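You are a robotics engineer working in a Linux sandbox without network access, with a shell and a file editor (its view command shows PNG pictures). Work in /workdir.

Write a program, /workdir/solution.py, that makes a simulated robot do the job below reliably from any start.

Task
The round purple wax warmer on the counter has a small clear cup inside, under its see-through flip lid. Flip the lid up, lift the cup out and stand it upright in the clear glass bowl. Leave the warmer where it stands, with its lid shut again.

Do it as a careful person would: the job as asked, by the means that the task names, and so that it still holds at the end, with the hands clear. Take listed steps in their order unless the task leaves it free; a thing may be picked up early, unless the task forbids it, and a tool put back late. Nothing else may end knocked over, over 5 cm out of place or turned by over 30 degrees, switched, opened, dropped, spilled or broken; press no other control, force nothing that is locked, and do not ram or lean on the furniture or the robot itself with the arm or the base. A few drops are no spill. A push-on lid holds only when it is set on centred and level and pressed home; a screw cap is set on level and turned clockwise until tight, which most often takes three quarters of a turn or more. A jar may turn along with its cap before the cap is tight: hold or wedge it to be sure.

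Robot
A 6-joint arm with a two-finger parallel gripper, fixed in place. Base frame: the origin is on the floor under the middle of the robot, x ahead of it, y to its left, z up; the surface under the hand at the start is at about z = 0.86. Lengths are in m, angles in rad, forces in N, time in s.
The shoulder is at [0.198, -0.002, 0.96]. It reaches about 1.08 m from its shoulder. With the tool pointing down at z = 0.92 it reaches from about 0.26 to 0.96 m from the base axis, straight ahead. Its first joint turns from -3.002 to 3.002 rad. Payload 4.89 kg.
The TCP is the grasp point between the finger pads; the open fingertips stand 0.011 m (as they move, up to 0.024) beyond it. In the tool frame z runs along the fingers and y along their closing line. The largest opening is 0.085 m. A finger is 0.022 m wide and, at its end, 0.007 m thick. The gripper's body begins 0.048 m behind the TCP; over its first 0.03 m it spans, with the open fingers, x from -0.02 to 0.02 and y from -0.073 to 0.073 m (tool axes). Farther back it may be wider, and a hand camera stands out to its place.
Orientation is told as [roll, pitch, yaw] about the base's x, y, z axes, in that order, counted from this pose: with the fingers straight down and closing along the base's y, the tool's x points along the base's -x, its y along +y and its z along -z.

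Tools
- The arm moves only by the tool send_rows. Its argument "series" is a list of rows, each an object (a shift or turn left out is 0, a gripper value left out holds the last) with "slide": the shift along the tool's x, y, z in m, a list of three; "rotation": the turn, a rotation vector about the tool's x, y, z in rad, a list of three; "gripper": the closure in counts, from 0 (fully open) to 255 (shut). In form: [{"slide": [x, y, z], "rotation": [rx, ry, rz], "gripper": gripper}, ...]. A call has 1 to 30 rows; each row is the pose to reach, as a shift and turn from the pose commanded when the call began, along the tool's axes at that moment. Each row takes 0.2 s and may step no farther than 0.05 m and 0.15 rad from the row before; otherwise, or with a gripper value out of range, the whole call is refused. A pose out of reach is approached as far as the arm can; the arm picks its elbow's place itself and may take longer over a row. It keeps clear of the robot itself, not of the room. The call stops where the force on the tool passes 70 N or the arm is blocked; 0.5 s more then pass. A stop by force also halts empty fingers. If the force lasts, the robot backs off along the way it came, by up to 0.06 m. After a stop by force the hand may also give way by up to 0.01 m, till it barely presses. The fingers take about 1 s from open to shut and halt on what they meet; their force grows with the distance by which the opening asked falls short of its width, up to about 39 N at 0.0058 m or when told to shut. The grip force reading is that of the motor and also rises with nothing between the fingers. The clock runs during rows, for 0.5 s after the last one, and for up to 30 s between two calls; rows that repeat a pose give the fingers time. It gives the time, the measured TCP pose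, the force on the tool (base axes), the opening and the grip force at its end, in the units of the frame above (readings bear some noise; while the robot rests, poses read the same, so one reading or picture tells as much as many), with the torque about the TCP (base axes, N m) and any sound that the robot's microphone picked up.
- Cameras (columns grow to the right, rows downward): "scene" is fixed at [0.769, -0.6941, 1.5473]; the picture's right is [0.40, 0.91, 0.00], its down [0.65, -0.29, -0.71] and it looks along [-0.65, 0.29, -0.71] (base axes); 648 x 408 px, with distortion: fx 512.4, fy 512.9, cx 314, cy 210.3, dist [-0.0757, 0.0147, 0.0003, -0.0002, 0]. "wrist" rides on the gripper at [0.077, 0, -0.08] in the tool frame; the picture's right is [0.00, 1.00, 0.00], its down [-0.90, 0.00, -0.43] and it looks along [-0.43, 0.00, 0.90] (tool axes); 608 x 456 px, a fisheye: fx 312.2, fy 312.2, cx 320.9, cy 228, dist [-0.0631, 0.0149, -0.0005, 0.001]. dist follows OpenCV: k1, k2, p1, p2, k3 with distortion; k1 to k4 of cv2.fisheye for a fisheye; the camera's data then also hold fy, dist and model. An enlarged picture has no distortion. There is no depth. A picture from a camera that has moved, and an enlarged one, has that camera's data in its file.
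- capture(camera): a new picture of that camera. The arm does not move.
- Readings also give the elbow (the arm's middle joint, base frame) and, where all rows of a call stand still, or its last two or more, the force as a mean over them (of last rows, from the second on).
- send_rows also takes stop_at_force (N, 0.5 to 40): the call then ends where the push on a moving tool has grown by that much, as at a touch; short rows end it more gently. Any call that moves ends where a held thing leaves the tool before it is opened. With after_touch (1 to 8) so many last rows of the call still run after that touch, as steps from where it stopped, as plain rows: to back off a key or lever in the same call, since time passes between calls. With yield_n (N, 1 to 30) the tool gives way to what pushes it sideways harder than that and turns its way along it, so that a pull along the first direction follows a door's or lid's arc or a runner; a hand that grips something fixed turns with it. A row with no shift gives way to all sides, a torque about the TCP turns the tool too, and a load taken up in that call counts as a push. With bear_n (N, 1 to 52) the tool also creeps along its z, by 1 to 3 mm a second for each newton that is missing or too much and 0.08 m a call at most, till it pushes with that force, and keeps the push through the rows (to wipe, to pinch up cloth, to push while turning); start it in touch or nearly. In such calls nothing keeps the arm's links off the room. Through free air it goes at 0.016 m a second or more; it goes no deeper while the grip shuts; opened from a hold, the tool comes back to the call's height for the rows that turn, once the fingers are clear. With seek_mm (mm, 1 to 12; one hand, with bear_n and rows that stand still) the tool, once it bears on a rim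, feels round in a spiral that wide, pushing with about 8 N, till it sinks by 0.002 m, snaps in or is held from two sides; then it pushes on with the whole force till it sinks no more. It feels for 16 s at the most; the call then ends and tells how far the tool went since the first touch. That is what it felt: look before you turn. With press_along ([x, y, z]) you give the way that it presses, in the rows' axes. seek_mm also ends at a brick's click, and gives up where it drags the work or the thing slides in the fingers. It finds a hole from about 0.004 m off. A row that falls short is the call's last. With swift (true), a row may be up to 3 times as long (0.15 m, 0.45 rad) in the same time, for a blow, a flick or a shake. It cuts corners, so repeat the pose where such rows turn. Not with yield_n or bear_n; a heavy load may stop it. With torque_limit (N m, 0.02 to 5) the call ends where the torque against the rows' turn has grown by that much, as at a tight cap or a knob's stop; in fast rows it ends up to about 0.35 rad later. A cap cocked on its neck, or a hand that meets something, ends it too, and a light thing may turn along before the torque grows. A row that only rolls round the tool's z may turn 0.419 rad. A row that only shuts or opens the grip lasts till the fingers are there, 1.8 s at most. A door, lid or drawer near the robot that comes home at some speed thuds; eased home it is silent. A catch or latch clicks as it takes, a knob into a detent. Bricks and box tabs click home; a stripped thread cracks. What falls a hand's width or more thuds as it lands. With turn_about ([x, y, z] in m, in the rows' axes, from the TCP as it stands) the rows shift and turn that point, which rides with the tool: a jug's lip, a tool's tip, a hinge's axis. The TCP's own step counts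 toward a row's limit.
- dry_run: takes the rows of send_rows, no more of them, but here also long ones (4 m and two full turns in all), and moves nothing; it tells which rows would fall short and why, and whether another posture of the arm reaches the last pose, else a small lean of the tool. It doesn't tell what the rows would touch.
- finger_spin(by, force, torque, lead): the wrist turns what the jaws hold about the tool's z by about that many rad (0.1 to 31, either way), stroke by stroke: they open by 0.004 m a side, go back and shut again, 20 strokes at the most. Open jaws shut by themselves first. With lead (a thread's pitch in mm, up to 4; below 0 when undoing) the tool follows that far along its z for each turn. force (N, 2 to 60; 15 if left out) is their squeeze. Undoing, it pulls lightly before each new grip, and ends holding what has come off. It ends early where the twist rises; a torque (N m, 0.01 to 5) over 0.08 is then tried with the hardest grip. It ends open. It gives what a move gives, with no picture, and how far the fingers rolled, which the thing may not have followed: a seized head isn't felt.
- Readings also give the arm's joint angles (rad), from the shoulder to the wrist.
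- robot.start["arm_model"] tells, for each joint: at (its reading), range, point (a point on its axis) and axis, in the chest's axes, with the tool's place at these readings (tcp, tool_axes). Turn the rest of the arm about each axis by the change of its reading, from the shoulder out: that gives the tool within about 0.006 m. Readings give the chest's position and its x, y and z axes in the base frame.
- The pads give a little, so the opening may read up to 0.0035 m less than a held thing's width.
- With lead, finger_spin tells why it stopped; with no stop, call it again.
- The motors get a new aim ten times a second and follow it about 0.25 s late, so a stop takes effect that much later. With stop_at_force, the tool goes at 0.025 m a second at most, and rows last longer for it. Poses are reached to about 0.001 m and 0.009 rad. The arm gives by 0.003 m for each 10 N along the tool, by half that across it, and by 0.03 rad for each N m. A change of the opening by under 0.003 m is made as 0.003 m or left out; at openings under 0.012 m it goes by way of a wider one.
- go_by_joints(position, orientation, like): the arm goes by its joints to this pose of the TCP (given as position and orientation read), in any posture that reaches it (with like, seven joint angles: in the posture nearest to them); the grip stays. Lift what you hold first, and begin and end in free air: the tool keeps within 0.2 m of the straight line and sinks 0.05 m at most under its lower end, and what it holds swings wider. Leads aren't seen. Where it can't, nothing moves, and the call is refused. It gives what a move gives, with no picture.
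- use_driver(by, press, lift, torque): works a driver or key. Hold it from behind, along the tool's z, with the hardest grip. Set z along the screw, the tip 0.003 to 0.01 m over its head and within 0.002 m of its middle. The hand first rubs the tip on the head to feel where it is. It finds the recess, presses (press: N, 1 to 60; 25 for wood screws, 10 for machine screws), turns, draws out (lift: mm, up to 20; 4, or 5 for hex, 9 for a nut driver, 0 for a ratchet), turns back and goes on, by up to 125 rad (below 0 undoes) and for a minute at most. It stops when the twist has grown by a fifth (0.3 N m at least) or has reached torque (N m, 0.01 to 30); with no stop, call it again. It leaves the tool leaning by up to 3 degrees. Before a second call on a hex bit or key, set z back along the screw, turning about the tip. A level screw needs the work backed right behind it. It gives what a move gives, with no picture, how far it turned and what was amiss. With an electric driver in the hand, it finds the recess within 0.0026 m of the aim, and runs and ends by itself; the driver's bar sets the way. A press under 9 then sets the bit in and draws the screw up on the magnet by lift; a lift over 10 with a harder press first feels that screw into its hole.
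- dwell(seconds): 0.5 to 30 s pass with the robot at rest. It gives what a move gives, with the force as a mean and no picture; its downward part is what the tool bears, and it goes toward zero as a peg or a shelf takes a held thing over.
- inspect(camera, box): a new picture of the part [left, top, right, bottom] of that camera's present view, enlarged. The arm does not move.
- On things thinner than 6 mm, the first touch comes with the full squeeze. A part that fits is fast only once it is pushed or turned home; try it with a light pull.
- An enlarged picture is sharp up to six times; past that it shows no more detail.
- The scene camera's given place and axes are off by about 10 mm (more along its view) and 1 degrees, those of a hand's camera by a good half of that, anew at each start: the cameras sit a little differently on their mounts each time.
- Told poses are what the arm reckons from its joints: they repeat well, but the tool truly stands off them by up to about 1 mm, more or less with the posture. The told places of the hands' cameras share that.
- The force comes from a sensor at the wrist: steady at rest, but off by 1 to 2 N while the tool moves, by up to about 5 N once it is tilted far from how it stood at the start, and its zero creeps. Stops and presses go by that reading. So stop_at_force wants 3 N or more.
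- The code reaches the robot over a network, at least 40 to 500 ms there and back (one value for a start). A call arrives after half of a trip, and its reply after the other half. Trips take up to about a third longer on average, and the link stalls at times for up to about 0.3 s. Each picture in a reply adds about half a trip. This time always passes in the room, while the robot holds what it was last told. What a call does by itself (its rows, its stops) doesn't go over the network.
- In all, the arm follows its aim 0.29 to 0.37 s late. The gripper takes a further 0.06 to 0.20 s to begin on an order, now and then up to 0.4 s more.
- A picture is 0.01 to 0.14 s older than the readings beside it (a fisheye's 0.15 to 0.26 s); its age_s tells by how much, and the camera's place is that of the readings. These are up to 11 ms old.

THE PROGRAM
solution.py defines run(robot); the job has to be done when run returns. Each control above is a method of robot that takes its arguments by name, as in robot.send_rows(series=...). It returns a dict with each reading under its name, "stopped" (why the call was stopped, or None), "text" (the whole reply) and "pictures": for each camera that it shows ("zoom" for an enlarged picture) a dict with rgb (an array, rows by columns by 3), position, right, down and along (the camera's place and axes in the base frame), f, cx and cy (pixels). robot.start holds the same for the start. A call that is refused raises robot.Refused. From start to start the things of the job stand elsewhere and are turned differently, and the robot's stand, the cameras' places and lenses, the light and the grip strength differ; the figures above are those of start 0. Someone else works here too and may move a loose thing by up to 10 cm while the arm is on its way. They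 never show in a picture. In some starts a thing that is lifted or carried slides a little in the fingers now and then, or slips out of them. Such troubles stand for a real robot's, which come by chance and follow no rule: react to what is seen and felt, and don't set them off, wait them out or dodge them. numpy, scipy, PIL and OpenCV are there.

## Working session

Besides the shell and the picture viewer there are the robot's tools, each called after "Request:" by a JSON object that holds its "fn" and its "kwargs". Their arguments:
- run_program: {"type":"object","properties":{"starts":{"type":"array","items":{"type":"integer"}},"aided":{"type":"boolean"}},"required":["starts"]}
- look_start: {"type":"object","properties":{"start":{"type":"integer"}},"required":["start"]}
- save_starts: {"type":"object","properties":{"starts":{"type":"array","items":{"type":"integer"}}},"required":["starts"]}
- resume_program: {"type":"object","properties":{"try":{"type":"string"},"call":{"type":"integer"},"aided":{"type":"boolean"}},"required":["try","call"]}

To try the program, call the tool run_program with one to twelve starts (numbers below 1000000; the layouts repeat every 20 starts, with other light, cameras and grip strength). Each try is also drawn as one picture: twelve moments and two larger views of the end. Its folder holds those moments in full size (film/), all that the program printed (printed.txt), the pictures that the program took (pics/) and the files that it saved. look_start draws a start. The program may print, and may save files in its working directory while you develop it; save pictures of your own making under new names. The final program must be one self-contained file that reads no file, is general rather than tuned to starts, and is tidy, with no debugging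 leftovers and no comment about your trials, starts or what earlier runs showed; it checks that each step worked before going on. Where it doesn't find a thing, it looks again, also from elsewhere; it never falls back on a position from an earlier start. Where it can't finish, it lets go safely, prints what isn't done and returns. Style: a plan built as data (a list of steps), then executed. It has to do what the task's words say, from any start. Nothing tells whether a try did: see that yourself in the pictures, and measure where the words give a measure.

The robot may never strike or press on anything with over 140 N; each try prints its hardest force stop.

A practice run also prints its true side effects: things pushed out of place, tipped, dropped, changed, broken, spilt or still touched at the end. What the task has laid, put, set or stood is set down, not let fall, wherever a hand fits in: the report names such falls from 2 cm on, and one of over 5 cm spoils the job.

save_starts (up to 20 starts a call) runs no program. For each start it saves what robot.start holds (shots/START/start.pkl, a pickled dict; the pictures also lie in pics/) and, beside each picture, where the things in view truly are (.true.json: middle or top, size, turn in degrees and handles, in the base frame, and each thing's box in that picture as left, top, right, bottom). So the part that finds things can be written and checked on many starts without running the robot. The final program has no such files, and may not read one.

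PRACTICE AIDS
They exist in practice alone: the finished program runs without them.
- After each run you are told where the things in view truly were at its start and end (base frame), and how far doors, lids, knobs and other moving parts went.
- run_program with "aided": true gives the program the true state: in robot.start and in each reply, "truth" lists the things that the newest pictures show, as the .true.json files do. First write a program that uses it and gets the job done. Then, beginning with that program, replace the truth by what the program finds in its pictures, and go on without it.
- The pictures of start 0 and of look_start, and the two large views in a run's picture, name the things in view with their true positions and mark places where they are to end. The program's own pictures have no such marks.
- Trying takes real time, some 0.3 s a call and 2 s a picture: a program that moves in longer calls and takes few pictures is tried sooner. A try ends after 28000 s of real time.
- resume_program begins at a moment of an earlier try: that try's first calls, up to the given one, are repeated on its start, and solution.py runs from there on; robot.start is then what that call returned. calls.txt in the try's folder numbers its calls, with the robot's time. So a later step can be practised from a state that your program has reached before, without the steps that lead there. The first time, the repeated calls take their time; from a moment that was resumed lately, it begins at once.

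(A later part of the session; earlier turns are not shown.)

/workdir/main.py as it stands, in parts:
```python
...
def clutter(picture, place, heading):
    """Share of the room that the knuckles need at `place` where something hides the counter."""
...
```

```bash
cd /workdir && wc -l main.py && cat main.py
```

```text
778 main.py
"""Move the small clear cup from the purple wax warmer into the glass bowl."""
from collections import Counter, namedtuple
from contextlib import suppress

import cv2
import numpy as np
from scipy.optimize import least_squares
from scipy.spatial.transform import Rotation

UP = np.array([0.0, 0.0, 1.0])

# The things: radii, and heights in the base frame (m).
COUNTER = 0.86
WARMER_TOP = 0.965
WARMER_OUTLINE = [(0.070, 0.9605), (0.077, 0.911)]   # circles that bound its silhouette
WELL_OUTLINE = [(0.0488, 0.9655)]
WELL_FLOOR = 0.914
HINGE_BACK, HINGE_HEIGHT = 0.066, 0.967
TAB_REACH, TAB_THICKNESS = 0.145, 0.006              # the lid's tab, from the hinge
CUP_RIM, CUP_BASE, CUP_HEIGHT = 0.0232, 0.016, 0.040
BOWL_RIM, BOWL_TOP, BOWL_FLOOR = 0.057, 0.911, 0.865

# The robot.
SHOULDER = np.array([0.06, 0.0, 0.96])
MAX_STRETCH = 0.808
CAMERA = np.array([0.077, 0.0, -0.08])               # tool frame
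SIGHT = np.array([-0.30, 0.0, 0.954])                # line of sight clear of the fingers
TOE = np.array([-0.011, 0.0, 0.024])                 # the two edges of the shut fingertips
HEEL = np.array([0.011, 0.0, 0.024])
FINGERS_DOWN = np.diag([-1.0, 1.0, -1.0])
OPEN, ROUND_CUP, RELEASE, SQUEEZE, SHUT = 0, 87, 95, (110, 120, 130), 255
HELD_OPENING = (0.044, 0.0505)
TRAVEL_HEIGHTS, SURVEY_HEIGHT, CARRY_HEIGHT = (1.23, 1.19, 1.15), 1.15, 1.025

ATTEMPTS = 4                                         # tries of one step
EDGE_RAYS = 90

Pose = namedtuple("Pose", "p R")
Edge = namedtuple("Edge", "picture rays circles")
Step = namedtuple("Step", "name act check when retry_from", defaults=(None, None, None))


class Setback(Exception):
    """Something that a step needs, or should have brought about, is not so."""


def require(condition, complaint):
    if not condition:
        raise Setback(complaint)


# ---------------------------------------------------------------- geometry

def flat(angle):
    """Level unit vector(s) with this heading."""
    angle = np.asarray(angle, float)
    return np.stack([np.cos(angle), np.sin(angle), 0 * angle], -1)


def around(count):
    return flat(np.linspace(0, 2 * np.pi, count, endpoint=False))


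def at(point, z):
    return np.array([point[0], point[1], z])


def apart(a, b):
    return np.hypot(a[0] - b[0], a[1] - b[1])


def bearing(a, b):
    return np.arctan2(b[1] - a[1], b[0] - a[0])


def turn(rotvec):
    return Rotation.from_rotvec(rotvec).as_matrix()


def tool(heading, lean=0.0):
    """Tool axes with the camera's side toward `heading` and the wrist leaning that way."""
    return turn(UP * (heading - np.pi)) @ FINGERS_DOWN @ turn([0, -lean, 0])


def stretch(pose):
    """Distance from the shoulder to the first wrist joint."""
    wrist = pose.p - 0.242 * pose.R[:, 2] - SHOULDER
    out = flat(np.arctan2(wrist[1], wrist[0]) - np.arcsin(0.127 / np.hypot(*wrist[:2])))
    link = np.cross(pose.R[:, 2], np.cross(UP, out))
    wrist = wrist - 0.1 * link / np.linalg.norm(link)
    return np.hypot(wrist @ out, wrist[2])


def leaned(pose, pivot):
    """The pose, tilted about `pivot` toward the robot as far as the arm's reach requires."""
    axis = np.cross(flat(bearing(SHOULDER, pose.p)), UP)
    for angle in np.arange(0, 0.8, 0.02):
        tilt = turn(axis * angle)
        tilted = Pose(pivot + tilt @ (pose.p - pivot), tilt @ pose.R)
        if stretch(tilted) < MAX_STRETCH:
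            break
    return tilted


def aloft(point, R, height):
    """The highest pose over `point` that is within reach, up to `height`."""
    for z in np.arange(height, SURVEY_HEIGHT - 0.03, -0.005):
        pose = Pose(at(point, z), R)
        if stretch(pose) < MAX_STRETCH:
            return pose
    return leaned(pose, pose.p)


def routes(start, goal):
    """Ways over the tops of things: straight at first, then swerving outward to give the elbow room."""
    heading = bearing(start.p, goal.p)
    outward = np.sign(np.cross(flat(heading), start.p - SHOULDER)[2])
    for swerve in np.arange(9) * 0.1:
        way = flat(heading + outward * swerve)
        for height in TRAVEL_HEIGHTS:
            leaving = [aloft(start.p + 0.07 * k * way, start.R, height) for k in range(6 if swerve else 1)]
            yield leaving + [aloft(goal.p, goal.R, height), goal]


def survey_pose(warmer, side=0.0):
    """A pose over the counter between the warmer and the robot, turned about the warmer by `side`."""
    heading = bearing(warmer, SHOULDER) + side
    return Pose(at(warmer + 0.22 * flat(heading), SURVEY_HEIGHT), tool(heading))


def viewpoint(target, heading, distance):
    R = tool(heading)
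    return leaned(Pose(target - R @ (distance * SIGHT + CAMERA), R), target)


# -------------------------------------------------------------- perception

class Picture:
    """A picture that can be sampled at points of the room."""

    def __init__(self, data, mount=np.zeros(6)):
        self.data = data
        self.mount = mount                           # the camera's shift and turn on its mount
        rgb = cv2.GaussianBlur(data["rgb"].astype(np.float32), (0, 0), 0.8)
        r, g, b = cv2.split(np.log(rgb + 6))
        self.light = (r + g + b) / 3
        self.grey = b - r                            # clear things take the warmth out of the wood
        self.purple = np.minimum(r + b - 2 * g, b - r + 0.4)

    def camera(self, mount):
        axes = np.column_stack([self.data[key] for key in ("right", "down", "along")])
        return Pose(self.data["position"] + axes @ mount[:3], axes @ turn(mount[3:]))

    def sample(self, channel, points):
        """The channel's values at these points; NaN where they are out of view."""
        data, camera = self.data, self.camera(self.mount)
        x, y, z = np.moveaxis((points - camera.p) @ camera.R, -1, 0)
        r = np.hypot(x, y) + 1e-9
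        angle, k = np.arctan2(r, z), data["dist"]
        if data["model"] == "fisheye":
            limit, s = 1.05, angle
            s = s * np.polyval([k[3], k[2], k[1], k[0], 1], s * s)
        else:
            limit, s = 0.9, np.tan(np.minimum(angle, 0.9))
            s = s * np.polyval([k[4], k[1], k[0], 1], s * s)
        u = np.where(angle < limit, data["cx"] + data["f"] * s * x / r, -9)
        v = data["cy"] + data["fy"] * s * y / r
        u, v = (w.reshape(-1, r.shape[-1]).astype(np.float32) for w in (u, v))
        return cv2.remap(channel, u, v, cv2.INTER_LINEAR, borderValue=np.nan).reshape(r.shape)


def grid(centre, cells, pitch, z):
    line = np.arange(-cells, cells + 1) * pitch
    return np.stack(np.broadcast_arrays(centre[0] + line[None], centre[1] + line[:, None], z), -1)


def rings(centre, radii, count):
    return centre + around(count)[:, None] * np.asarray(radii)[:, None]


def correlate(values, kernel):
    return cv2.filter2D(values.astype(np.float32), -1, kernel.astype(np.float32),
                        borderType=cv2.BORDER_REPLICATE)


def slope(profiles, width):
    """Size of the step at each place along the rows."""
    k = np.arange(-3 * width, 3 * width + 1)
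    kernel = k * np.exp(-0.5 * (k / width) ** 2)
    return correlate(profiles, kernel[None] / kernel.clip(0).sum())


def peaks(score, places, spacing, count):
    """The best (score, place) pairs, at least `spacing` apart."""
    score, found = score.copy(), []
    for _ in range(count):
        index = np.unravel_index(score.argmax(), score.shape)
        found.append((float(score[index]), places[index]))
        score[np.linalg.norm(places - places[index], axis=-1) < spacing] = -1
    return found


def purple_rings(picture, near, reach):
    """Places where light purple runs round a circle of the warmer's size, the best first."""
    pitch = 0.006
    places = grid(near, round(reach / pitch), pitch, WARMER_TOP - 0.005)
    lit = (picture.sample(picture.light, places) - np.median(picture.light)) / 0.4 + 1
    purple = np.nan_to_num((picture.sample(picture.purple, places) / 0.08).clip(0, 1) * lit.clip(0, 1))
    r = np.linalg.norm(grid((0, 0), 20, pitch, 0), axis=-1)
    ring, surround = (r > 0.048) & (r < 0.07), (r > 0.09) & (r < 0.12)
    score = correlate(purple, ring / ring.sum() - 0.7 * surround / surround.sum())
    return [at(place, WARMER_TOP) for value, place in peaks(score, places, 0.15, 3) if value > 0.5]


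def purple_edge(picture, centre, radii, sign):
    """Camera rays to where the purple begins (+1) or ends (-1), going out from `centre`."""
    points = rings(centre, np.arange(*radii, 0.0004), EDGE_RAYS)
    purple = picture.sample(picture.purple, points).clip(-0.15, 0.25)
    step = sign * slope(np.nan_to_num(purple), 3)
    clear = (step.max(1) > 0.05) & ~np.isnan(purple).any(1)
    camera = picture.camera(picture.mount)
    return (points[np.arange(EDGE_RAYS), step.argmax(1)][clear] - camera.p) @ camera.R


def body_edge(picture, centre):
    return Edge(picture, purple_edge(picture, centre - 0.01 * UP, (0.055, 0.095), -1), WARMER_OUTLINE)


def well_edge(picture, centre):
    return Edge(picture, purple_edge(picture, centre, (0.035, 0.062), 1), WELL_OUTLINE)


def fit_axis(edges, centre, mount, slack=1e-5):
    """Fit the warmer's axis and the camera's mount, which may give by `slack`, to these edges.

    Returns both, and whether most of every edge agrees with them.
    """
    def gaps(x):
        for picture, rays, circles in edges:
            camera = picture.camera(x[2:])
            way = rays @ camera.R.T
            yield np.max([radius - np.linalg.norm(
                camera.p[:2] + way[:, :2] * (z - camera.p[2]) / way[:, 2:] - x[:2], axis=1)
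                for radius, z in circles], 0)

    def misfit(x, weights):
        return np.r_[np.concatenate(list(gaps(x))) * weights, (x[2:] - mount) / spread]

    spread = slack * np.array([1, 1, 1, 2, 2, 2])
    x = np.r_[centre[:2], mount]
    for scale in (0.01, 0.004, 0.002, 0.002):
        weights = 1 / (1 + (np.concatenate(list(gaps(x))) / scale) ** 2) / 0.003
        x = least_squares(misfit, x, x_scale=0.01, max_nfev=8, args=(weights,)).x
    return at(x, WARMER_TOP), x[2:], all(np.sum(abs(gap) < 0.002) > 0.55 * EDGE_RAYS for gap in gaps(x))


def tab_heading(pictures, centre):
    """Heading of the shut lid's tab from the warmer's axis, or None."""
    points = rings(at(centre, HINGE_HEIGHT + TAB_THICKNESS), np.linspace(0.0735, 0.077, 4), 360)
    purple = np.mean([(np.nan_to_num(p.sample(p.purple, points)).mean(1) / 0.04 - 1).clip(0, 1)
                      for p in pictures], 0)
    off = abs((np.arange(360)[:, None] - np.arange(360) + 180) % 360 - 180)
    score = (off <= 10) @ purple / 21 - ((off > 10) & (off <= 20)) @ purple / 20
    return np.radians(score.argmax()) if score.max() > 0.4 else None


def well_is_covered(picture, centre):
    """Whether the metal well shows the lid's tint, judged against the warmer's top."""
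    well, top = (picture.sample(picture.purple, rings(centre, radii, 60))
                 for radii in (np.linspace(0.005, 0.042, 8), np.linspace(0.053, 0.065, 4)))
    return np.nanpercentile(well, 80) > 0.35 * max(np.nanmedian(top), 0.1)


def edge_field(picture, places):
    """The edges' directions at a grid of places, as doubled angles of length up to 1."""
    def smooth(values):
        return cv2.GaussianBlur(values.astype(np.float32), (0, 0), 0.8)

    tensor, energy = 0, 0.003 ** 2
    for channel in (picture.light, picture.grey):
        dy, dx = np.nan_to_num(np.gradient(smooth(picture.sample(channel, places))))
        tensor = tensor + smooth(dx * dx - dy * dy) + 2j * smooth(dx * dy)
        energy = energy + smooth(dx * dx + dy * dy)
    return tensor / energy


def circle_scores(picture, near, reach, pitch, radius, z, gap):
    """How much better the edges follow a level circle about each place than those `gap` beside it."""
    margin = int((radius + gap) / pitch) + 4
    places = grid(near, round(reach / pitch) + margin, pitch, z)
    offsets = grid((0, 0), margin, pitch, 0)
    angle = np.arctan2(offsets[..., 1], offsets[..., 0])
    kernel = 0
    for weight, r in ((1, radius), (-0.5, radius - gap), (-0.5, radius + gap)):
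        ring = np.exp(-((np.linalg.norm(offsets, axis=-1) - r) / pitch) ** 2)
        kernel = kernel + weight * ring / ring.sum()
    edges = edge_field(picture, places)
    score = correlate(edges.real, kernel * np.cos(2 * angle)) + correlate(edges.imag, kernel * np.sin(2 * angle))
    return score[margin:-margin, margin:-margin], places[margin:-margin, margin:-margin]


def bowl_rim(picture, centre):
    """Share of the strongest edges round `centre` that lie on one circle, and its middle."""
    radii = BOWL_RIM + np.linspace(-0.011, 0.011, 61)
    points = rings(centre, radii, 360)
    step = sum(slope(picture.sample(channel, points).reshape(60, 6, -1).mean(1), 2.5)[:, 6:-6] ** 2
               for channel in (picture.light, picture.grey))
    seen = ~np.isnan(step).any(1)
    excess = radii[6:-6][np.nan_to_num(step).argmax(1)] - BOWL_RIM
    model = np.c_[around(360).reshape(60, 6, 3).mean(1)[:, :2], np.ones(60)]
    x = np.zeros(3)
    for scale in (0.003, 0.002, 0.001, 0.001):
        weights = seen / (1 + ((excess - model @ x) / scale) ** 2)
        x = np.linalg.lstsq(np.r_[model * weights[:, None], np.diag([0.3, 0.3, 1])],
                            np.r_[excess * weights, 0, 0, 0], rcond=None)[0]
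    return np.mean(seen & (abs(excess - model @ x) < 0.001)), centre + at(x, 0)


def bowl_in(picture, near, reach=0.3):
    """The middle of the bowl's rim, or None. A faint rim counts only just where it is expected."""
    scores, places = circle_scores(picture, near, reach, 0.0015, BOWL_RIM, BOWL_TOP, 0.006)
    score, place = peaks(scores, places, 0.02, 1)[0]
    share, centre = bowl_rim(picture, place)
    if score + share > 0.9:
        return centre
    return place if score > 0.28 and apart(place, near) < 0.008 else None


def upright_cup(pictures, near, reach, least):
    """The foot of a clear cup that stands at the height of `near` and scores `least`, or None."""
    pitch = max(0.0006, reach / 120)
    scores = []
    for picture in pictures:
        rim, places = circle_scores(picture, near, reach, pitch, CUP_RIM, near[2] + CUP_HEIGHT, 0.004)
        base, feet = circle_scores(picture, near, reach, pitch, CUP_BASE, near[2] + 0.002, 0.004)
        colourless = picture.sample(picture.grey, feet) > np.median(picture.grey) - 0.2
        scores.append((0.6 * rim + 0.4 * base) * colourless)
    score, place = peaks(np.mean(scores, 0), places, 0.005, 1)[0]
    return at(place, near[2]) if score > least else None


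def clutter(picture, place, heading):
    """Share of the room that the knuckles need at `place` where something hides the counter."""
    ahead, aside = flat(heading), flat(heading + np.pi / 2)
    knuckles = (at(place, COUNTER + 0.085) + np.linspace(-0.02, 0.02, 5)[:, None, None] * ahead
                + np.outer([-1, 1], np.linspace(0.045, 0.08, 8)).reshape(-1, 1) * aside)
    counter = grid(place, 30, 0.005, COUNTER)
    tint = [picture.sample(channel, knuckles) - np.nanmedian(picture.sample(channel, counter))
< truncated lines 351-463 >
...g + np.pi)))
                yield from purple_rings(self.look(), self.arm.pose.p, 0.45)

    def find_warmer(self):
        for place in self.sightings():
            self.arm.travel(survey_pose(place))
            found = purple_rings(self.look(), place, 0.25)
            if found:
                self.warmer = found[0]
                return
        raise Setback("the warmer is not in sight")

    def measure_warmer(self):
        """Views from three sides give the warmer's axis, its tab and the camera's true place."""
        centre, edges = self.warmer, []
        for side in (1.0, -1.4, -0.3):
            picture = self.look(viewpoint(centre, bearing(centre, SHOULDER) + side, 0.19), grip=OPEN)
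            found = purple_rings(picture, centre, 0.2)
            require(found, "the warmer is no longer in sight")
            centre = found[0]
            edges.append(body_edge(picture, centre))
        centre, mount, agreed = fit_axis(edges, centre, np.zeros(6), slack=0.004)
        require(agreed, "the views of the warmer do not agree")
        facing = tab_heading([Picture(edge.picture.data, mount) for edge in edges], centre)
        require(facing is not None, "the lid's tab is not in sight")
        self.warmer, self.facing, self.mount = centre, facing, mount

    def view_warmer(self):
        """Look down on the warmer from beyond the lid's sweep, and follow it if it has been moved."""
        for side in (0.0, 0.4, -0.4):
            pose = viewpoint(self.warmer, self.facing + side, 0.29)
            picture = self.look(self.arm.raised(1.1), pose, grip=OPEN)
            for guess in [self.warmer] + purple_rings(picture, self.warmer, 0.2):
                centre, _, agreed = fit_axis([body_edge(picture, guess)], guess, self.mount)
                if agreed and apart(centre, self.warmer) < 0.004:
                    return picture
                if agreed:
                    self.warmer = centre
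                    break
        raise Setback("the warmer is not where it was")

    # The lid

    def lid_point(self, degrees, reach, above=0.0):
        """A point `reach` from the hinge and `above` the lid's underside, with the lid at this angle."""
        c, s = np.cos(np.radians(degrees)), np.sin(np.radians(degrees))
        return (at(self.warmer, HINGE_HEIGHT) + flat(self.facing) * (c * reach - s * above - HINGE_BACK)
                + UP * (s * reach + c * above))

    def open_lid(self):
        """Put the edge of the shut fingertips under the tab and follow the lid's arc."""
        measured = self.warmer
        self.view_warmer()
        if apart(measured, self.warmer) > 0:
            self.measure_warmer()
        R = tool(self.facing, 0.9)

        def toe(*where):
            return Pose(self.lid_point(*where) - R @ TOE, R)

        self.arm.move(toe(35, TAB_REACH + 0.035), toe(0, TAB_REACH + 0.025, 0.02), grip=SHUT)
        under = toe(0, TAB_REACH - 0.0055, -0.01)
        self.arm.move(toe(0, TAB_REACH + 0.015, -0.01), under, touch=4)
        require(np.linalg.norm(self.arm.pose.p - under.p) < 0.004, "the way under the tab is blocked")
        self.lid_moved = True
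        self.arm.move(*(toe(degrees, TAB_REACH - 0.009) for degrees in np.linspace(0, 102, 26)))
        self.arm.move(self.arm.shifted(-0.07 * R[:, 2]))

    def check_lid_open(self):
        picture = self.view_warmer()
        require(not well_is_covered(picture, self.warmer), "the lid still covers the well")
        across = np.linspace(-0.008, 0.008, 5)[:, None] * flat(self.facing + np.pi / 2)
        tabs = np.array([self.lid_point(degrees, TAB_REACH - 0.008) + across for degrees in range(92, 108, 2)])
        require((picture.sample(picture.purple, tabs).min(1) > 0.06).any(), "the lid does not stand upright")

    def shut_lid(self):
        """Reach over the tab, draw the lid forward along its arc and ease it home."""
        self.view_warmer()
        lean = 0.72
        R = tool(self.facing, lean)

        def heel(degrees, lift=0.0):
            if np.radians(degrees) + lean > np.pi / 2:       # the finger's side lies on the tab's edge
                point = self.lid_point(degrees, TAB_REACH + 0.002, TAB_THICKNESS) + 0.012 * R[:, 2]
            else:                                            # its tip lies on the tab's top
                point = self.lid_point(degrees, TAB_REACH - 0.01, TAB_THICKNESS)
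            return Pose(point + lift * UP - R @ HEEL, R)

        self.arm.move(heel(70, 0.05), heel(100, 0.035), heel(109, 0.015), grip=SHUT)
        require(not self.arm.move(heel(109), touch=4), "the way behind the lid is blocked")
        self.arm.move(*(heel(degrees) for degrees in np.linspace(105, 4, 27)))
        touched = self.arm.move(heel(-2.5), step=0.0008, touch=4)
        gap = self.arm.pose.p[2] - heel(0).p[2]
        self.arm.move(self.arm.shifted(0.04 * UP))
        require(touched and abs(gap) < 0.004, "the lid did not come home")

    def check_lid_shut(self):
        require(well_is_covered(self.view_warmer(), self.warmer), "the lid does not cover the well")
        self.lid_moved = False

    # The bowl

    def find_bowl(self):
        for side in (0.0, 0.4, -0.4):
            picture = self.look(self.arm.raised(1.1), survey_pose(self.warmer, side))
            bowl = bowl_in(picture, self.arm.pose.p, 0.35)
            if bowl is not None:
                self.bowl, self.overview = bowl, picture
                return
        raise Setback("the glass bowl is not in sight")

    def roomy_tool(self, place):
        """The tool pointing down, turned so that its knuckles keep clear of what stands near `place`."""
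        picture = Picture(self.overview.data, self.mount)
        side = min((0.0, 0.4, -0.4, 0.8, -0.8),
                   key=lambda side: clutter(picture, place, self.facing + side) + 0.1 * abs(side))
        return tool(self.facing + side)

    # The cup

    def search_well(self):
        pictures = [self.look(self.arm.raised(CARRY_HEIGHT), viewpoint(self.warmer, self.facing, 0.145), grip=OPEN)]
        centre, _, agreed = fit_axis([well_edge(pictures[0], self.warmer)], self.warmer, self.mount)
        if not agreed or apart(centre, self.warmer) > 0.005:
            self.view_warmer()
            raise Setback("the well is not where it was")
        for pose in (Pose(centre + 0.025 * UP, tool(self.facing)),
                     viewpoint(centre, self.facing + 0.5, 0.19), viewpoint(centre, self.facing - 0.5, 0.19)):
            pictures.append(self.look(pose, grip=ROUND_CUP))
            foot = upright_cup(pictures, at(centre, WELL_FLOOR), 0.025, 0.24)
            if foot is not None:
                return foot
        return None

    def search_bowl(self):
        for side in (0.0, 0.5):
            pose = viewpoint(self.bowl, self.facing + side, 0.16)
            picture = self.look(self.arm.raised(pose.p[2]), pose, grip=OPEN)
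            bowl = bowl_in(picture, self.bowl, 0.15)
            if bowl is not None:
                self.bowl = bowl
                foot = upright_cup([picture], at(bowl, BOWL_FLOOR), 0.022, 0.28)
                if foot is not None:
                    return foot
        return None

    def search_counter(self):
        """Look along the stretch over which the cup has been carried."""
        for place in (self.cup, self.before_warmer(), self.bowl):
            if apart(place, self.warmer) < 0.13:
                continue
            pose = Pose(at(place, CARRY_HEIGHT + 0.02), tool(self.facing))
            picture = self.look(self.arm.raised(pose.p[2]), pose, grip=OPEN)
            foot = upright_cup([picture], at(place, COUNTER), 0.12, 0.25)
            if foot is not None:
                picture = self.look(Pose(at(foot, CARRY_HEIGHT - 0.03), self.roomy_tool(foot)))
                foot = upright_cup([picture], foot, 0.015, 0.28)
            if foot is not None and apart(foot, self.bowl) > BOWL_RIM:
                return foot
        return None

    def find_cup(self):
        """Look in the well; if the cup has left the fingers on the way, look nearest to that place first."""
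        searches = [(0.0, "well", self.search_well)]
        if self.cup is not None:
            searches = [(apart(self.cup, self.warmer), "well", self.search_well),
                        (apart(self.cup, self.bowl), "bowl", self.search_bowl),
                        (BOWL_RIM, "counter", self.search_counter)]
        self.seat = None
        for _, seat, search in sorted(searches):
            foot = search()
            if foot is not None:
                self.cup, self.seat = foot, seat
                return
        raise Setback("no upright cup is in sight")

    def cup_is_near_wall(self):
        return self.seat == "well" and apart(self.cup, self.warmer) > 0.006

    def centre_cup(self):
        """Slide the cup to the middle of the well with the shut fingers inside it."""
        R = tool(self.facing)
        height = WELL_FLOOR + TOE[2] + 0.012
        beyond = self.warmer + 0.004 * flat(bearing(self.cup, self.warmer))
        self.arm.move(Pose(at(self.cup, WARMER_TOP + 0.03), R), grip=SHUT, settle=5)
        require(not self.arm.move(Pose(at(self.cup, height), R), touch=4), "the fingers do not get into the cup")
        self.arm.move(Pose(at(beyond, height), R), touch=4)
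        self.arm.move(Pose(at(self.warmer, height), R), Pose(self.warmer + 0.04 * UP, R), step=0.01)

    def check_cup_centred(self):
        self.find_cup()
        require(not self.cup_is_near_wall(), "the cup still stands near the well's wall")

    def before_warmer(self):
        return at(self.warmer + 0.14 * flat(self.facing), CARRY_HEIGHT)

    def take_cup(self):
        in_well = self.seat == "well"
        R = tool(self.facing) if in_well else self.roomy_tool(self.cup)
        rim = self.cup + CUP_HEIGHT * UP
        self.arm.move(Pose(rim + 0.035 * UP, R), grip=ROUND_CUP, settle=2)
        self.arm.move(Pose(rim - 0.002 * UP, R), touch=4)
        require(self.arm.pose.p[2] < rim[2] + 0.005, "the fingers do not get round the cup")
        for closure in SQUEEZE:
            self.arm.grip(closure)
        if not self.arm.holds_cup:
            self.arm.grip(ROUND_CUP)
            raise Setback("the fingers did not close on the cup")
        self.seat = "hand"
        top = at(rim, CARRY_HEIGHT)
        self.arm.move(Pose(rim + 0.04 * UP, R), leaned(Pose(top, R), top), step=0.015)
        if in_well:
            self.check_cup_held()
            self.arm.move(Pose(self.before_warmer(), R), step=0.025)

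    def check_cup_held(self):
        require(self.arm.holds_cup, "the cup is no longer in the fingers")

    def hover_over_bowl(self, height):
        """Hold the cup over the bowl's middle; tell whether a picture from there bears that out."""
        self.arm.move(Pose(at(self.bowl, height), self.roomy_tool(self.bowl)), step=0.025, settle=2)
        self.check_cup_held()
        bowl = bowl_in(self.look(), self.bowl, 0.2)
        if bowl is None:
            self.find_bowl()
            return False
        self.bowl = bowl
        return apart(bowl, self.arm.pose.p) < 0.015

    def let_down(self, place, floor):
        """Lower the cup until it stands on a floor at this height, and let it go."""
        R = self.arm.pose.R
        self.arm.move(Pose(at(place, self.arm.pose.p[2] - 0.01), R),
                      Pose(at(place, floor + CUP_HEIGHT - 0.012), R), touch=3)
        self.check_cup_held()
        require(self.arm.pose.p[2] < floor + CUP_HEIGHT + 0.018, "the cup meets something on its way down")
        self.arm.grip(RELEASE)
        self.cup, self.seat = at(place, floor), None
        self.arm.move(self.arm.shifted(0.065 * UP), step=0.015)

    def set_cup_in_bowl(self):
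        for _ in range(ATTEMPTS):
            if self.hover_over_bowl(CARRY_HEIGHT) and self.hover_over_bowl(BOWL_TOP + CUP_HEIGHT + 0.025):
                self.let_down(self.bowl, BOWL_FLOOR)
                return
            self.arm.move(self.arm.raised(CARRY_HEIGHT), step=0.025)
        raise Setback("the bowl does not stay in sight")

    def check_cup_in_bowl(self):
        foot = self.search_bowl()
        require(foot is not None, "the cup does not stand in the bowl")
        self.cup, self.seat = foot, "bowl"

    def put_cup_back(self):
        top, R = at(self.warmer, CARRY_HEIGHT), tool(self.facing)
        self.arm.move(Pose(self.before_warmer(), R), leaned(Pose(top, R), top), Pose(top - 0.03 * UP, R), step=0.025)
        self.let_down(self.warmer, WELL_FLOOR)

    def clear_hand(self):
        self.arm.move(self.arm.raised(1.1))


PLAN = [
    Step("find the warmer", Job.find_warmer),
    Step("find the bowl", Job.find_bowl),
    Step("measure the warmer", Job.measure_warmer, retry_from="find the warmer"),
    Step("flip the lid up", Job.open_lid, Job.check_lid_open),
    Step("find the cup", Job.find_cup, when=lambda job: not job.arm.holds_cup),
    Step("centre the cup in the well", Job.centre_cup, Job.check_cup_centred,
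         when=Job.cup_is_near_wall, retry_from="find the cup"),
    Step("lift the cup out", Job.take_cup, Job.check_cup_held,
         when=lambda job: job.seat in ("well", "counter"), retry_from="find the cup"),
    Step("stand the cup in the bowl", Job.set_cup_in_bowl, Job.check_cup_in_bowl,
         when=lambda job: job.seat == "hand", retry_from="find the cup"),
    Step("shut the lid", Job.shut_lid, Job.check_lid_shut),
]

# What is left to do for safety when the plan cannot be finished.
WIND_UP = [
    Step("put the cup back in the well", Job.put_cup_back, when=lambda job: job.arm.holds_cup),
    Step("shut the lid", Job.shut_lid, Job.check_lid_shut, when=lambda job: job.lid_moved),
    Step("take the hand clear", Job.clear_hand),
]


def execute(job, plan):
    """Run the steps in order, going back after a setback. Returns the names of those left undone."""
    names = [step.name for step in plan]
    setbacks = Counter()
    index = 0
    while index < len(plan):
        step = plan[index]
        try:
            if step.when is None or step.when(job):
                step.act(job)
                if step.check:
                    step.check(job)
            index += 1
        except (Setback, job.robot.Refused) as setback:
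            print(f"Setback while trying to {step.name}: {setback}")
            job.back_off()
            setbacks[step.name] += 1
            if setbacks[step.name] == ATTEMPTS:
                return names[index:]
            index = names.index(step.retry_from or step.name)
    return []


def run(robot):
    job = Job(robot)
    if not execute(job, PLAN):
        print("Done: the cup stands in the bowl and the warmer's lid is shut.")
        return
    execute(job, WIND_UP)
    if job.seat != "bowl":
        print("Not done: the cup does not stand in the bowl.")
    if job.lid_moved:
        print("Not done: the warmer's lid is not known to be shut.")
```

```bash
cd /workdir && cat tail.py mk.sh ds.py showlog.py w2.py && ls
```

```text
# ===== development tail =====
import pickle as _pk, sys as _sys
_run = run
class _Spy:
    def __init__(s, r):
        s._r = r; s.start = r.start; s.Refused = r.Refused; s.log = []; s.last = r.start; s.seen = {}; s.n = 0; s.truth = {}; s.note(r.start, 'start')
    def note(s, r, who):
        if 'position' in r: s.last = r
        for t in r.get('truth') or []:
            n = t['name']; c = np.array(t['centre']); s.truth[n] = t
            if n in ('glass blending bowl', 'wax warmer', 'tumbler', 'wax puck dish', 'facial steamer'):
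                if n in s.seen and np.linalg.norm(c - s.seen[n]) > 0.0025: print(' MOVED', n, s.seen[n], c, 'call', s.n, who, s.last['position'])
                s.seen[n] = c
        if r.get('stopped') and 'as was asked' not in r['stopped']: print(' STOP', s.n, who, r['stopped'], s.last['position'], s.last['opening'], s.truth.get('dose cup'))
        for l in r.get('text', '').split('\n'):
            if l.startswith('heard') or l.startswith('out of reach'): print(' ', s.n, who, l[:150])
    def __getattr__(s, name):
        f = getattr(s._r, name)
        def call(**k):
            fr = _sys._getframe(1); who = []
            while fr:
                if isinstance(fr.f_locals.get('self'), Job): who.append(fr.f_code.co_name)
                fr = fr.f_back
            who = '/'.join(w for w in who[::-1] if w != 'look')
            r = f(**k); s.n += 1; s.note(r, who)
            if name == 'capture':
                s.log.append(dict(tag=who, pic=r['pictures'][k['camera']], p=np.array(s.last['position']), o=s.last['orientation'], opening=s.last['opening'], truth=r.get('truth'), call=s.n))
            return r
        return call
def run(robot):
    spy = _Spy(robot); jobs = []
    init = Job.__init__
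    def keep(self, r): init(self, r); jobs.append(self)
    Job.__init__ = keep
    try:
        _run(spy)
    finally:
        j = jobs[0]
        _pk.dump(spy.log, open('log.pkl', 'wb')); _pk.dump({k: v for k, v in vars(j).items() if k not in ('robot', 'arm', 'overview')}, open('job.pkl', 'wb'))
        print('t', spy.last['clock'], 'warmer', None if j.warmer is None else j.warmer[:2].round(4), 'facing', j.facing and round(float(np.degrees(j.facing))))
#!/bin/sh
cat main.py tail.py > solution.py; python -c "import ast;ast.parse(open('solution.py').read())"
import pickle,glob,os,numpy as np
from main import *
def tr(e,name):
    for t in e['truth'] or []:
        if t['name']==name: return t
def runs(pat='*'):
    for f in sorted(glob.glob(f'runs/{pat}/log.pkl')):
        d=os.path.dirname(f); L=pickle.load(open(f,'rb'))
        if os.path.exists(d+'/job.pkl'): J=pickle.load(open(d+'/job.pkl','rb'))
        elif len(L)>8:
            V=[e for e in L if e['tag']=='warmer']; C=at(tr(V[0],'dose cup')['centre'],0.955); E=[]
            for e in V:
                p=Picture(e['pic']); E.append((p,purple_edge(p,C,0.055,0.095,-1),WARMER_OUTLINE))
            c,m,_=fit_axis(E,C,np.zeros(6),0.004); J=dict(warmer=c,mount=m,facing=np.pi/2); pickle.dump(J,open(d+'/job.pkl','wb'))
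        else: continue
        yield d[5:],L,J
import sys,pickle,cv2,numpy as np
# showlog.py out cols scale run:tag[:idx] ...
out=sys.argv[1]; cols=int(sys.argv[2]); sc=float(sys.argv[3]); ims=[]
for a in sys.argv[4:]:
    run,*rest=a.split(':'); L=pickle.load(open(f'runs/{run}/log.pkl','rb'))
    for k,e in enumerate(L):
        if not rest or e['tag'] in rest or str(k) in rest:
            im=cv2.resize(e['pic']['rgb'][...,::-1].copy(),(int(608*sc),int(456*sc)),interpolation=cv2.INTER_AREA)
            cv2.putText(im,f"{run} {k} {e['tag']}",(4,12),0,0.42,(0,255,0),1); ims.append(im)
h,w=ims[0].shape[:2]; rows=(len(ims)+cols-1)//cols; M=np.zeros((rows*h,cols*w,3),np.uint8)
for k,i in enumerate(ims): M[k//cols*h:k//cols*h+h,k%cols*w:k%cols*w+w]=i
cv2.imwrite(out,M)
from ds import *
import main
A={}; CL=[]; CU=[]; TB=[]
class R: start={}
for n,L,J in runs('01[234]*'):
    if J['warmer'] is None: continue
    j=Job(R); j.__dict__.update(J); W=J['warmer']
    for e in L:
        if e['pic']['model']!='fisheye': continue
        p=Picture(e['pic'],J['mount'])
        if e['tag'] in('measure_warmer','check_lid_open','check_lid_shut'): A.setdefault(e['tag'],[]).append(fit_axis([body_edge(p,W)],W,J['mount'])[2])
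        if e['tag']=='find_cup' and e['opening']>0.08: A.setdefault('well',[]).append(fit_axis([well_edge(p,W)],W,J['mount'])[2])
        if e['tag']=='check_lid_open':
            across = np.linspace(-0.008, 0.008, 5)[:, None] * flat(j.facing + np.pi / 2)
            TB.append(p.sample(p.purple,np.array([j.lid_point(d,TAB_REACH-0.008)+across for d in range(92,108,2)])).min(1).max())
        if e['tag']=='find_warmer':
            b=bowl_in(p,e['p'],0.35); print(n,'bowl',None if b is None else round(apart(b,J['bowl']),4),[round(float(clutter(p,J['bowl'],J['facing']+s)),2) for s in(0,.4,-.4,.8,-.8)],end=' ')
    P=[Picture(e['pic'],J['mount']) for e in L if e['tag']=='find_cup']; f=upright_cup(P,at(W,WELL_FLOOR),0.025,0.24)
    P=[Picture(e['pic'],J['mount']) for e in L if e['tag']=='check_cup_in_bowl']; g=upright_cup(P,at(J['bowl'],BOWL_FLOOR),0.022,0.28) if P else None
    print('cup',f is not None and round(apart(f,W),4),g is not None)
print({k:(sum(v),len(v)) for k,v in A.items()},np.sort(TB)[:4])
aided.py
b1.py
b2.py
b3.py
base.py
cam.py
data.py
ds.py
e1.py
e2.py
fit1.py
fit2.py
fit3.py
fit4.py
fit5.py
fit6.py
fit7.py
kin.py
l1.py
m.png
m_scene0.png
m_scene1.png
m_wrist0.png
m_wrist1.png
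main.py
main_v1.py
mk.sh
mont.py
p1.py
pics
post.py
runs
shots
showlog.py
solution.py
start0
tab.py
tail.py
w1.py
w2.py
```

```bash
cd /workdir && sed -n 340,470p main.py
```

```text
def clutter(picture, place, heading):
    """Share of the room that the knuckles need at `place` where something hides the counter."""
    ahead, aside = flat(heading), flat(heading + np.pi / 2)
    knuckles = (at(place, COUNTER + 0.085) + np.linspace(-0.02, 0.02, 5)[:, None, None] * ahead
                + np.outer([-1, 1], np.linspace(0.045, 0.08, 8)).reshape(-1, 1) * aside)
    counter = grid(place, 30, 0.005, COUNTER)
    tint = [picture.sample(channel, knuckles) - np.nanmedian(picture.sample(channel, counter))
            for channel in (picture.grey, picture.purple)]
    return 1 - np.mean(np.hypot(*tint) < 0.3)


# ------------------------------------------------------------------ motion

class Arm:
    """Moves the tool through poses given in the base frame."""

    def __init__(self, robot):
        self.robot = robot
        self.state = robot.start

    @property
    def pose(self):
        R = Rotation.from_euler("xyz", self.state["orientation"]).as_matrix() @ FINGERS_DOWN
        return Pose(np.array(self.state["position"], float), R)

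    @property
    def holds_cup(self):
        return HELD_OPENING[0] < self.state["opening"] < HELD_OPENING[1]

    def shifted(self, shift):
        return Pose(self.pose.p + shift, self.pose.R)

    def raised(self, height):
        """The present pose, at this height if it is lower."""
        p, R = self.pose
        top = at(p, max(p[2], height))
        return leaned(Pose(top, R), top)

    def rows(self, poses):
        p, R = self.pose
        return [{"slide": (R.T @ (pose.p - p)).tolist(),
                 "rotation": Rotation.from_matrix(R.T @ pose.R).as_rotvec().tolist()} for pose in poses]

    def move(self, *poses, grip=None, step=0.04, settle=0, touch=None):
        """Go through the poses. With `touch` (N), end at a contact and tell whether there was one."""
        track = [self.pose]
        for goal in poses:
            p, R = track[-1]
            rotvec = Rotation.from_matrix(R.T @ goal.R).as_rotvec()
            count = int(max(np.linalg.norm(goal.p - p) / step, np.linalg.norm(rotvec) / 0.12)) + 1
            track += [Pose(p + (goal.p - p) * s, R @ turn(rotvec * s)) for s in np.arange(1, count + 1) / count]
        track = track[1:] + track[-1:] * settle
        options = {"stop_at_force": touch} if touch else {}
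        for first in range(0, len(track), 30):
            part = track[first:first + 30]
            rows = self.rows(part)
            if grip is not None:
                rows[0]["gripper"] = grip
            self.state = self.robot.send_rows(series=rows, **options)
            stopped = self.state["stopped"]
            if stopped and touch and "as was asked" in stopped:
                return True
            require(not stopped, stopped)
            require(np.linalg.norm(self.pose.p - part[-1].p) < 0.008, "the arm fell short of its aim")
        return False

    def grip(self, closure):
        self.state = self.robot.send_rows(series=[{"gripper": closure}])

    def travel(self, goal):
        """Go to a far pose by the first route that keeps the arm clear of its own stand."""
        for route in routes(self.pose, goal):
            if "fall short" not in self.robot.dry_run(series=self.rows(route))["text"]:
                self.move(*route, settle=2)
                return
        raise Setback("the arm has no free way to the place")


# --------------------------------------------------------------------- job

class Job:
    """The steps of the job, and what they have found out so far."""

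    def __init__(self, robot):
        self.robot = robot
        self.arm = Arm(robot)
        self.mount = np.zeros(6)
        self.warmer = None                           # middle of its top
        self.facing = None                           # heading from the hinge to the tab
        self.lid_moved = False
        self.bowl = None                             # middle of its rim
        self.overview = None                         # picture of the bowl among its neighbours
        self.cup = None                              # its foot, where it was last seen or held
        self.seat = None                             # "well", "hand", "counter" or "bowl"

    def look(self, *poses, grip=None):
        if poses:
            self.arm.move(*poses, grip=grip, settle=2)
        return Picture(self.robot.capture(camera="wrist")["pictures"]["wrist"], self.mount)

    def back_off(self):
        """Draw the hand back along the fingers and up, clear of whatever it was at."""
        p, R = self.arm.pose
        if self.seat == "hand":
            self.cup = at(p, COUNTER)
        if p[2] < CARRY_HEIGHT:
            p = p - (CARRY_HEIGHT - p[2]) * R[:, 2]
            with suppress(Setback, self.robot.Refused):
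                self.arm.move(leaned(Pose(p, R), p), step=0.015)

    # The warmer

    def sightings(self):
        """Likely places of the warmer: from the scene camera, then from the hand as it looks about."""
        scene = Picture(self.robot.capture(camera="scene")["pictures"]["scene"])
        yield from purple_rings(scene, SHOULDER, 1.0)
        ahead = bearing(SHOULDER, self.robot.start["position"])
        for heading in ahead + np.array([0.0, 0.5, -0.5, 1.0, -1.0]):
            with suppress(Setback):
                self.arm.travel(Pose(at(SHOULDER + 0.55 * flat(heading), TRAVEL_HEIGHTS[0]), tool(heading + np.pi)))
                yield from purple_rings(self.look(), self.arm.pose.p, 0.45)

    def find_warmer(self):
        for place in self.sightings():
            self.arm.travel(survey_pose(place))
            found = purple_rings(self.look(), place, 0.25)
            if found:
                self.warmer = found[0]
                return
```

```bash
cd /workdir && python - <<'E'
s=open('main.py').read()
s=s.replace("key=lambda side: clutter(picture, place, self.facing + side) + 0.1 * abs(side))","key=lambda side: max(clutter(picture, place, self.facing + side), 0.2) + 0.1 * abs(side))")
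s=s.replace("for _, seat, search in sorted(searches):","for _, seat, search in sorted(searches, key=lambda entry: entry[0]):")
open('main.py','w').write(s)
E
./mk.sh
```

```text
(no output)
```

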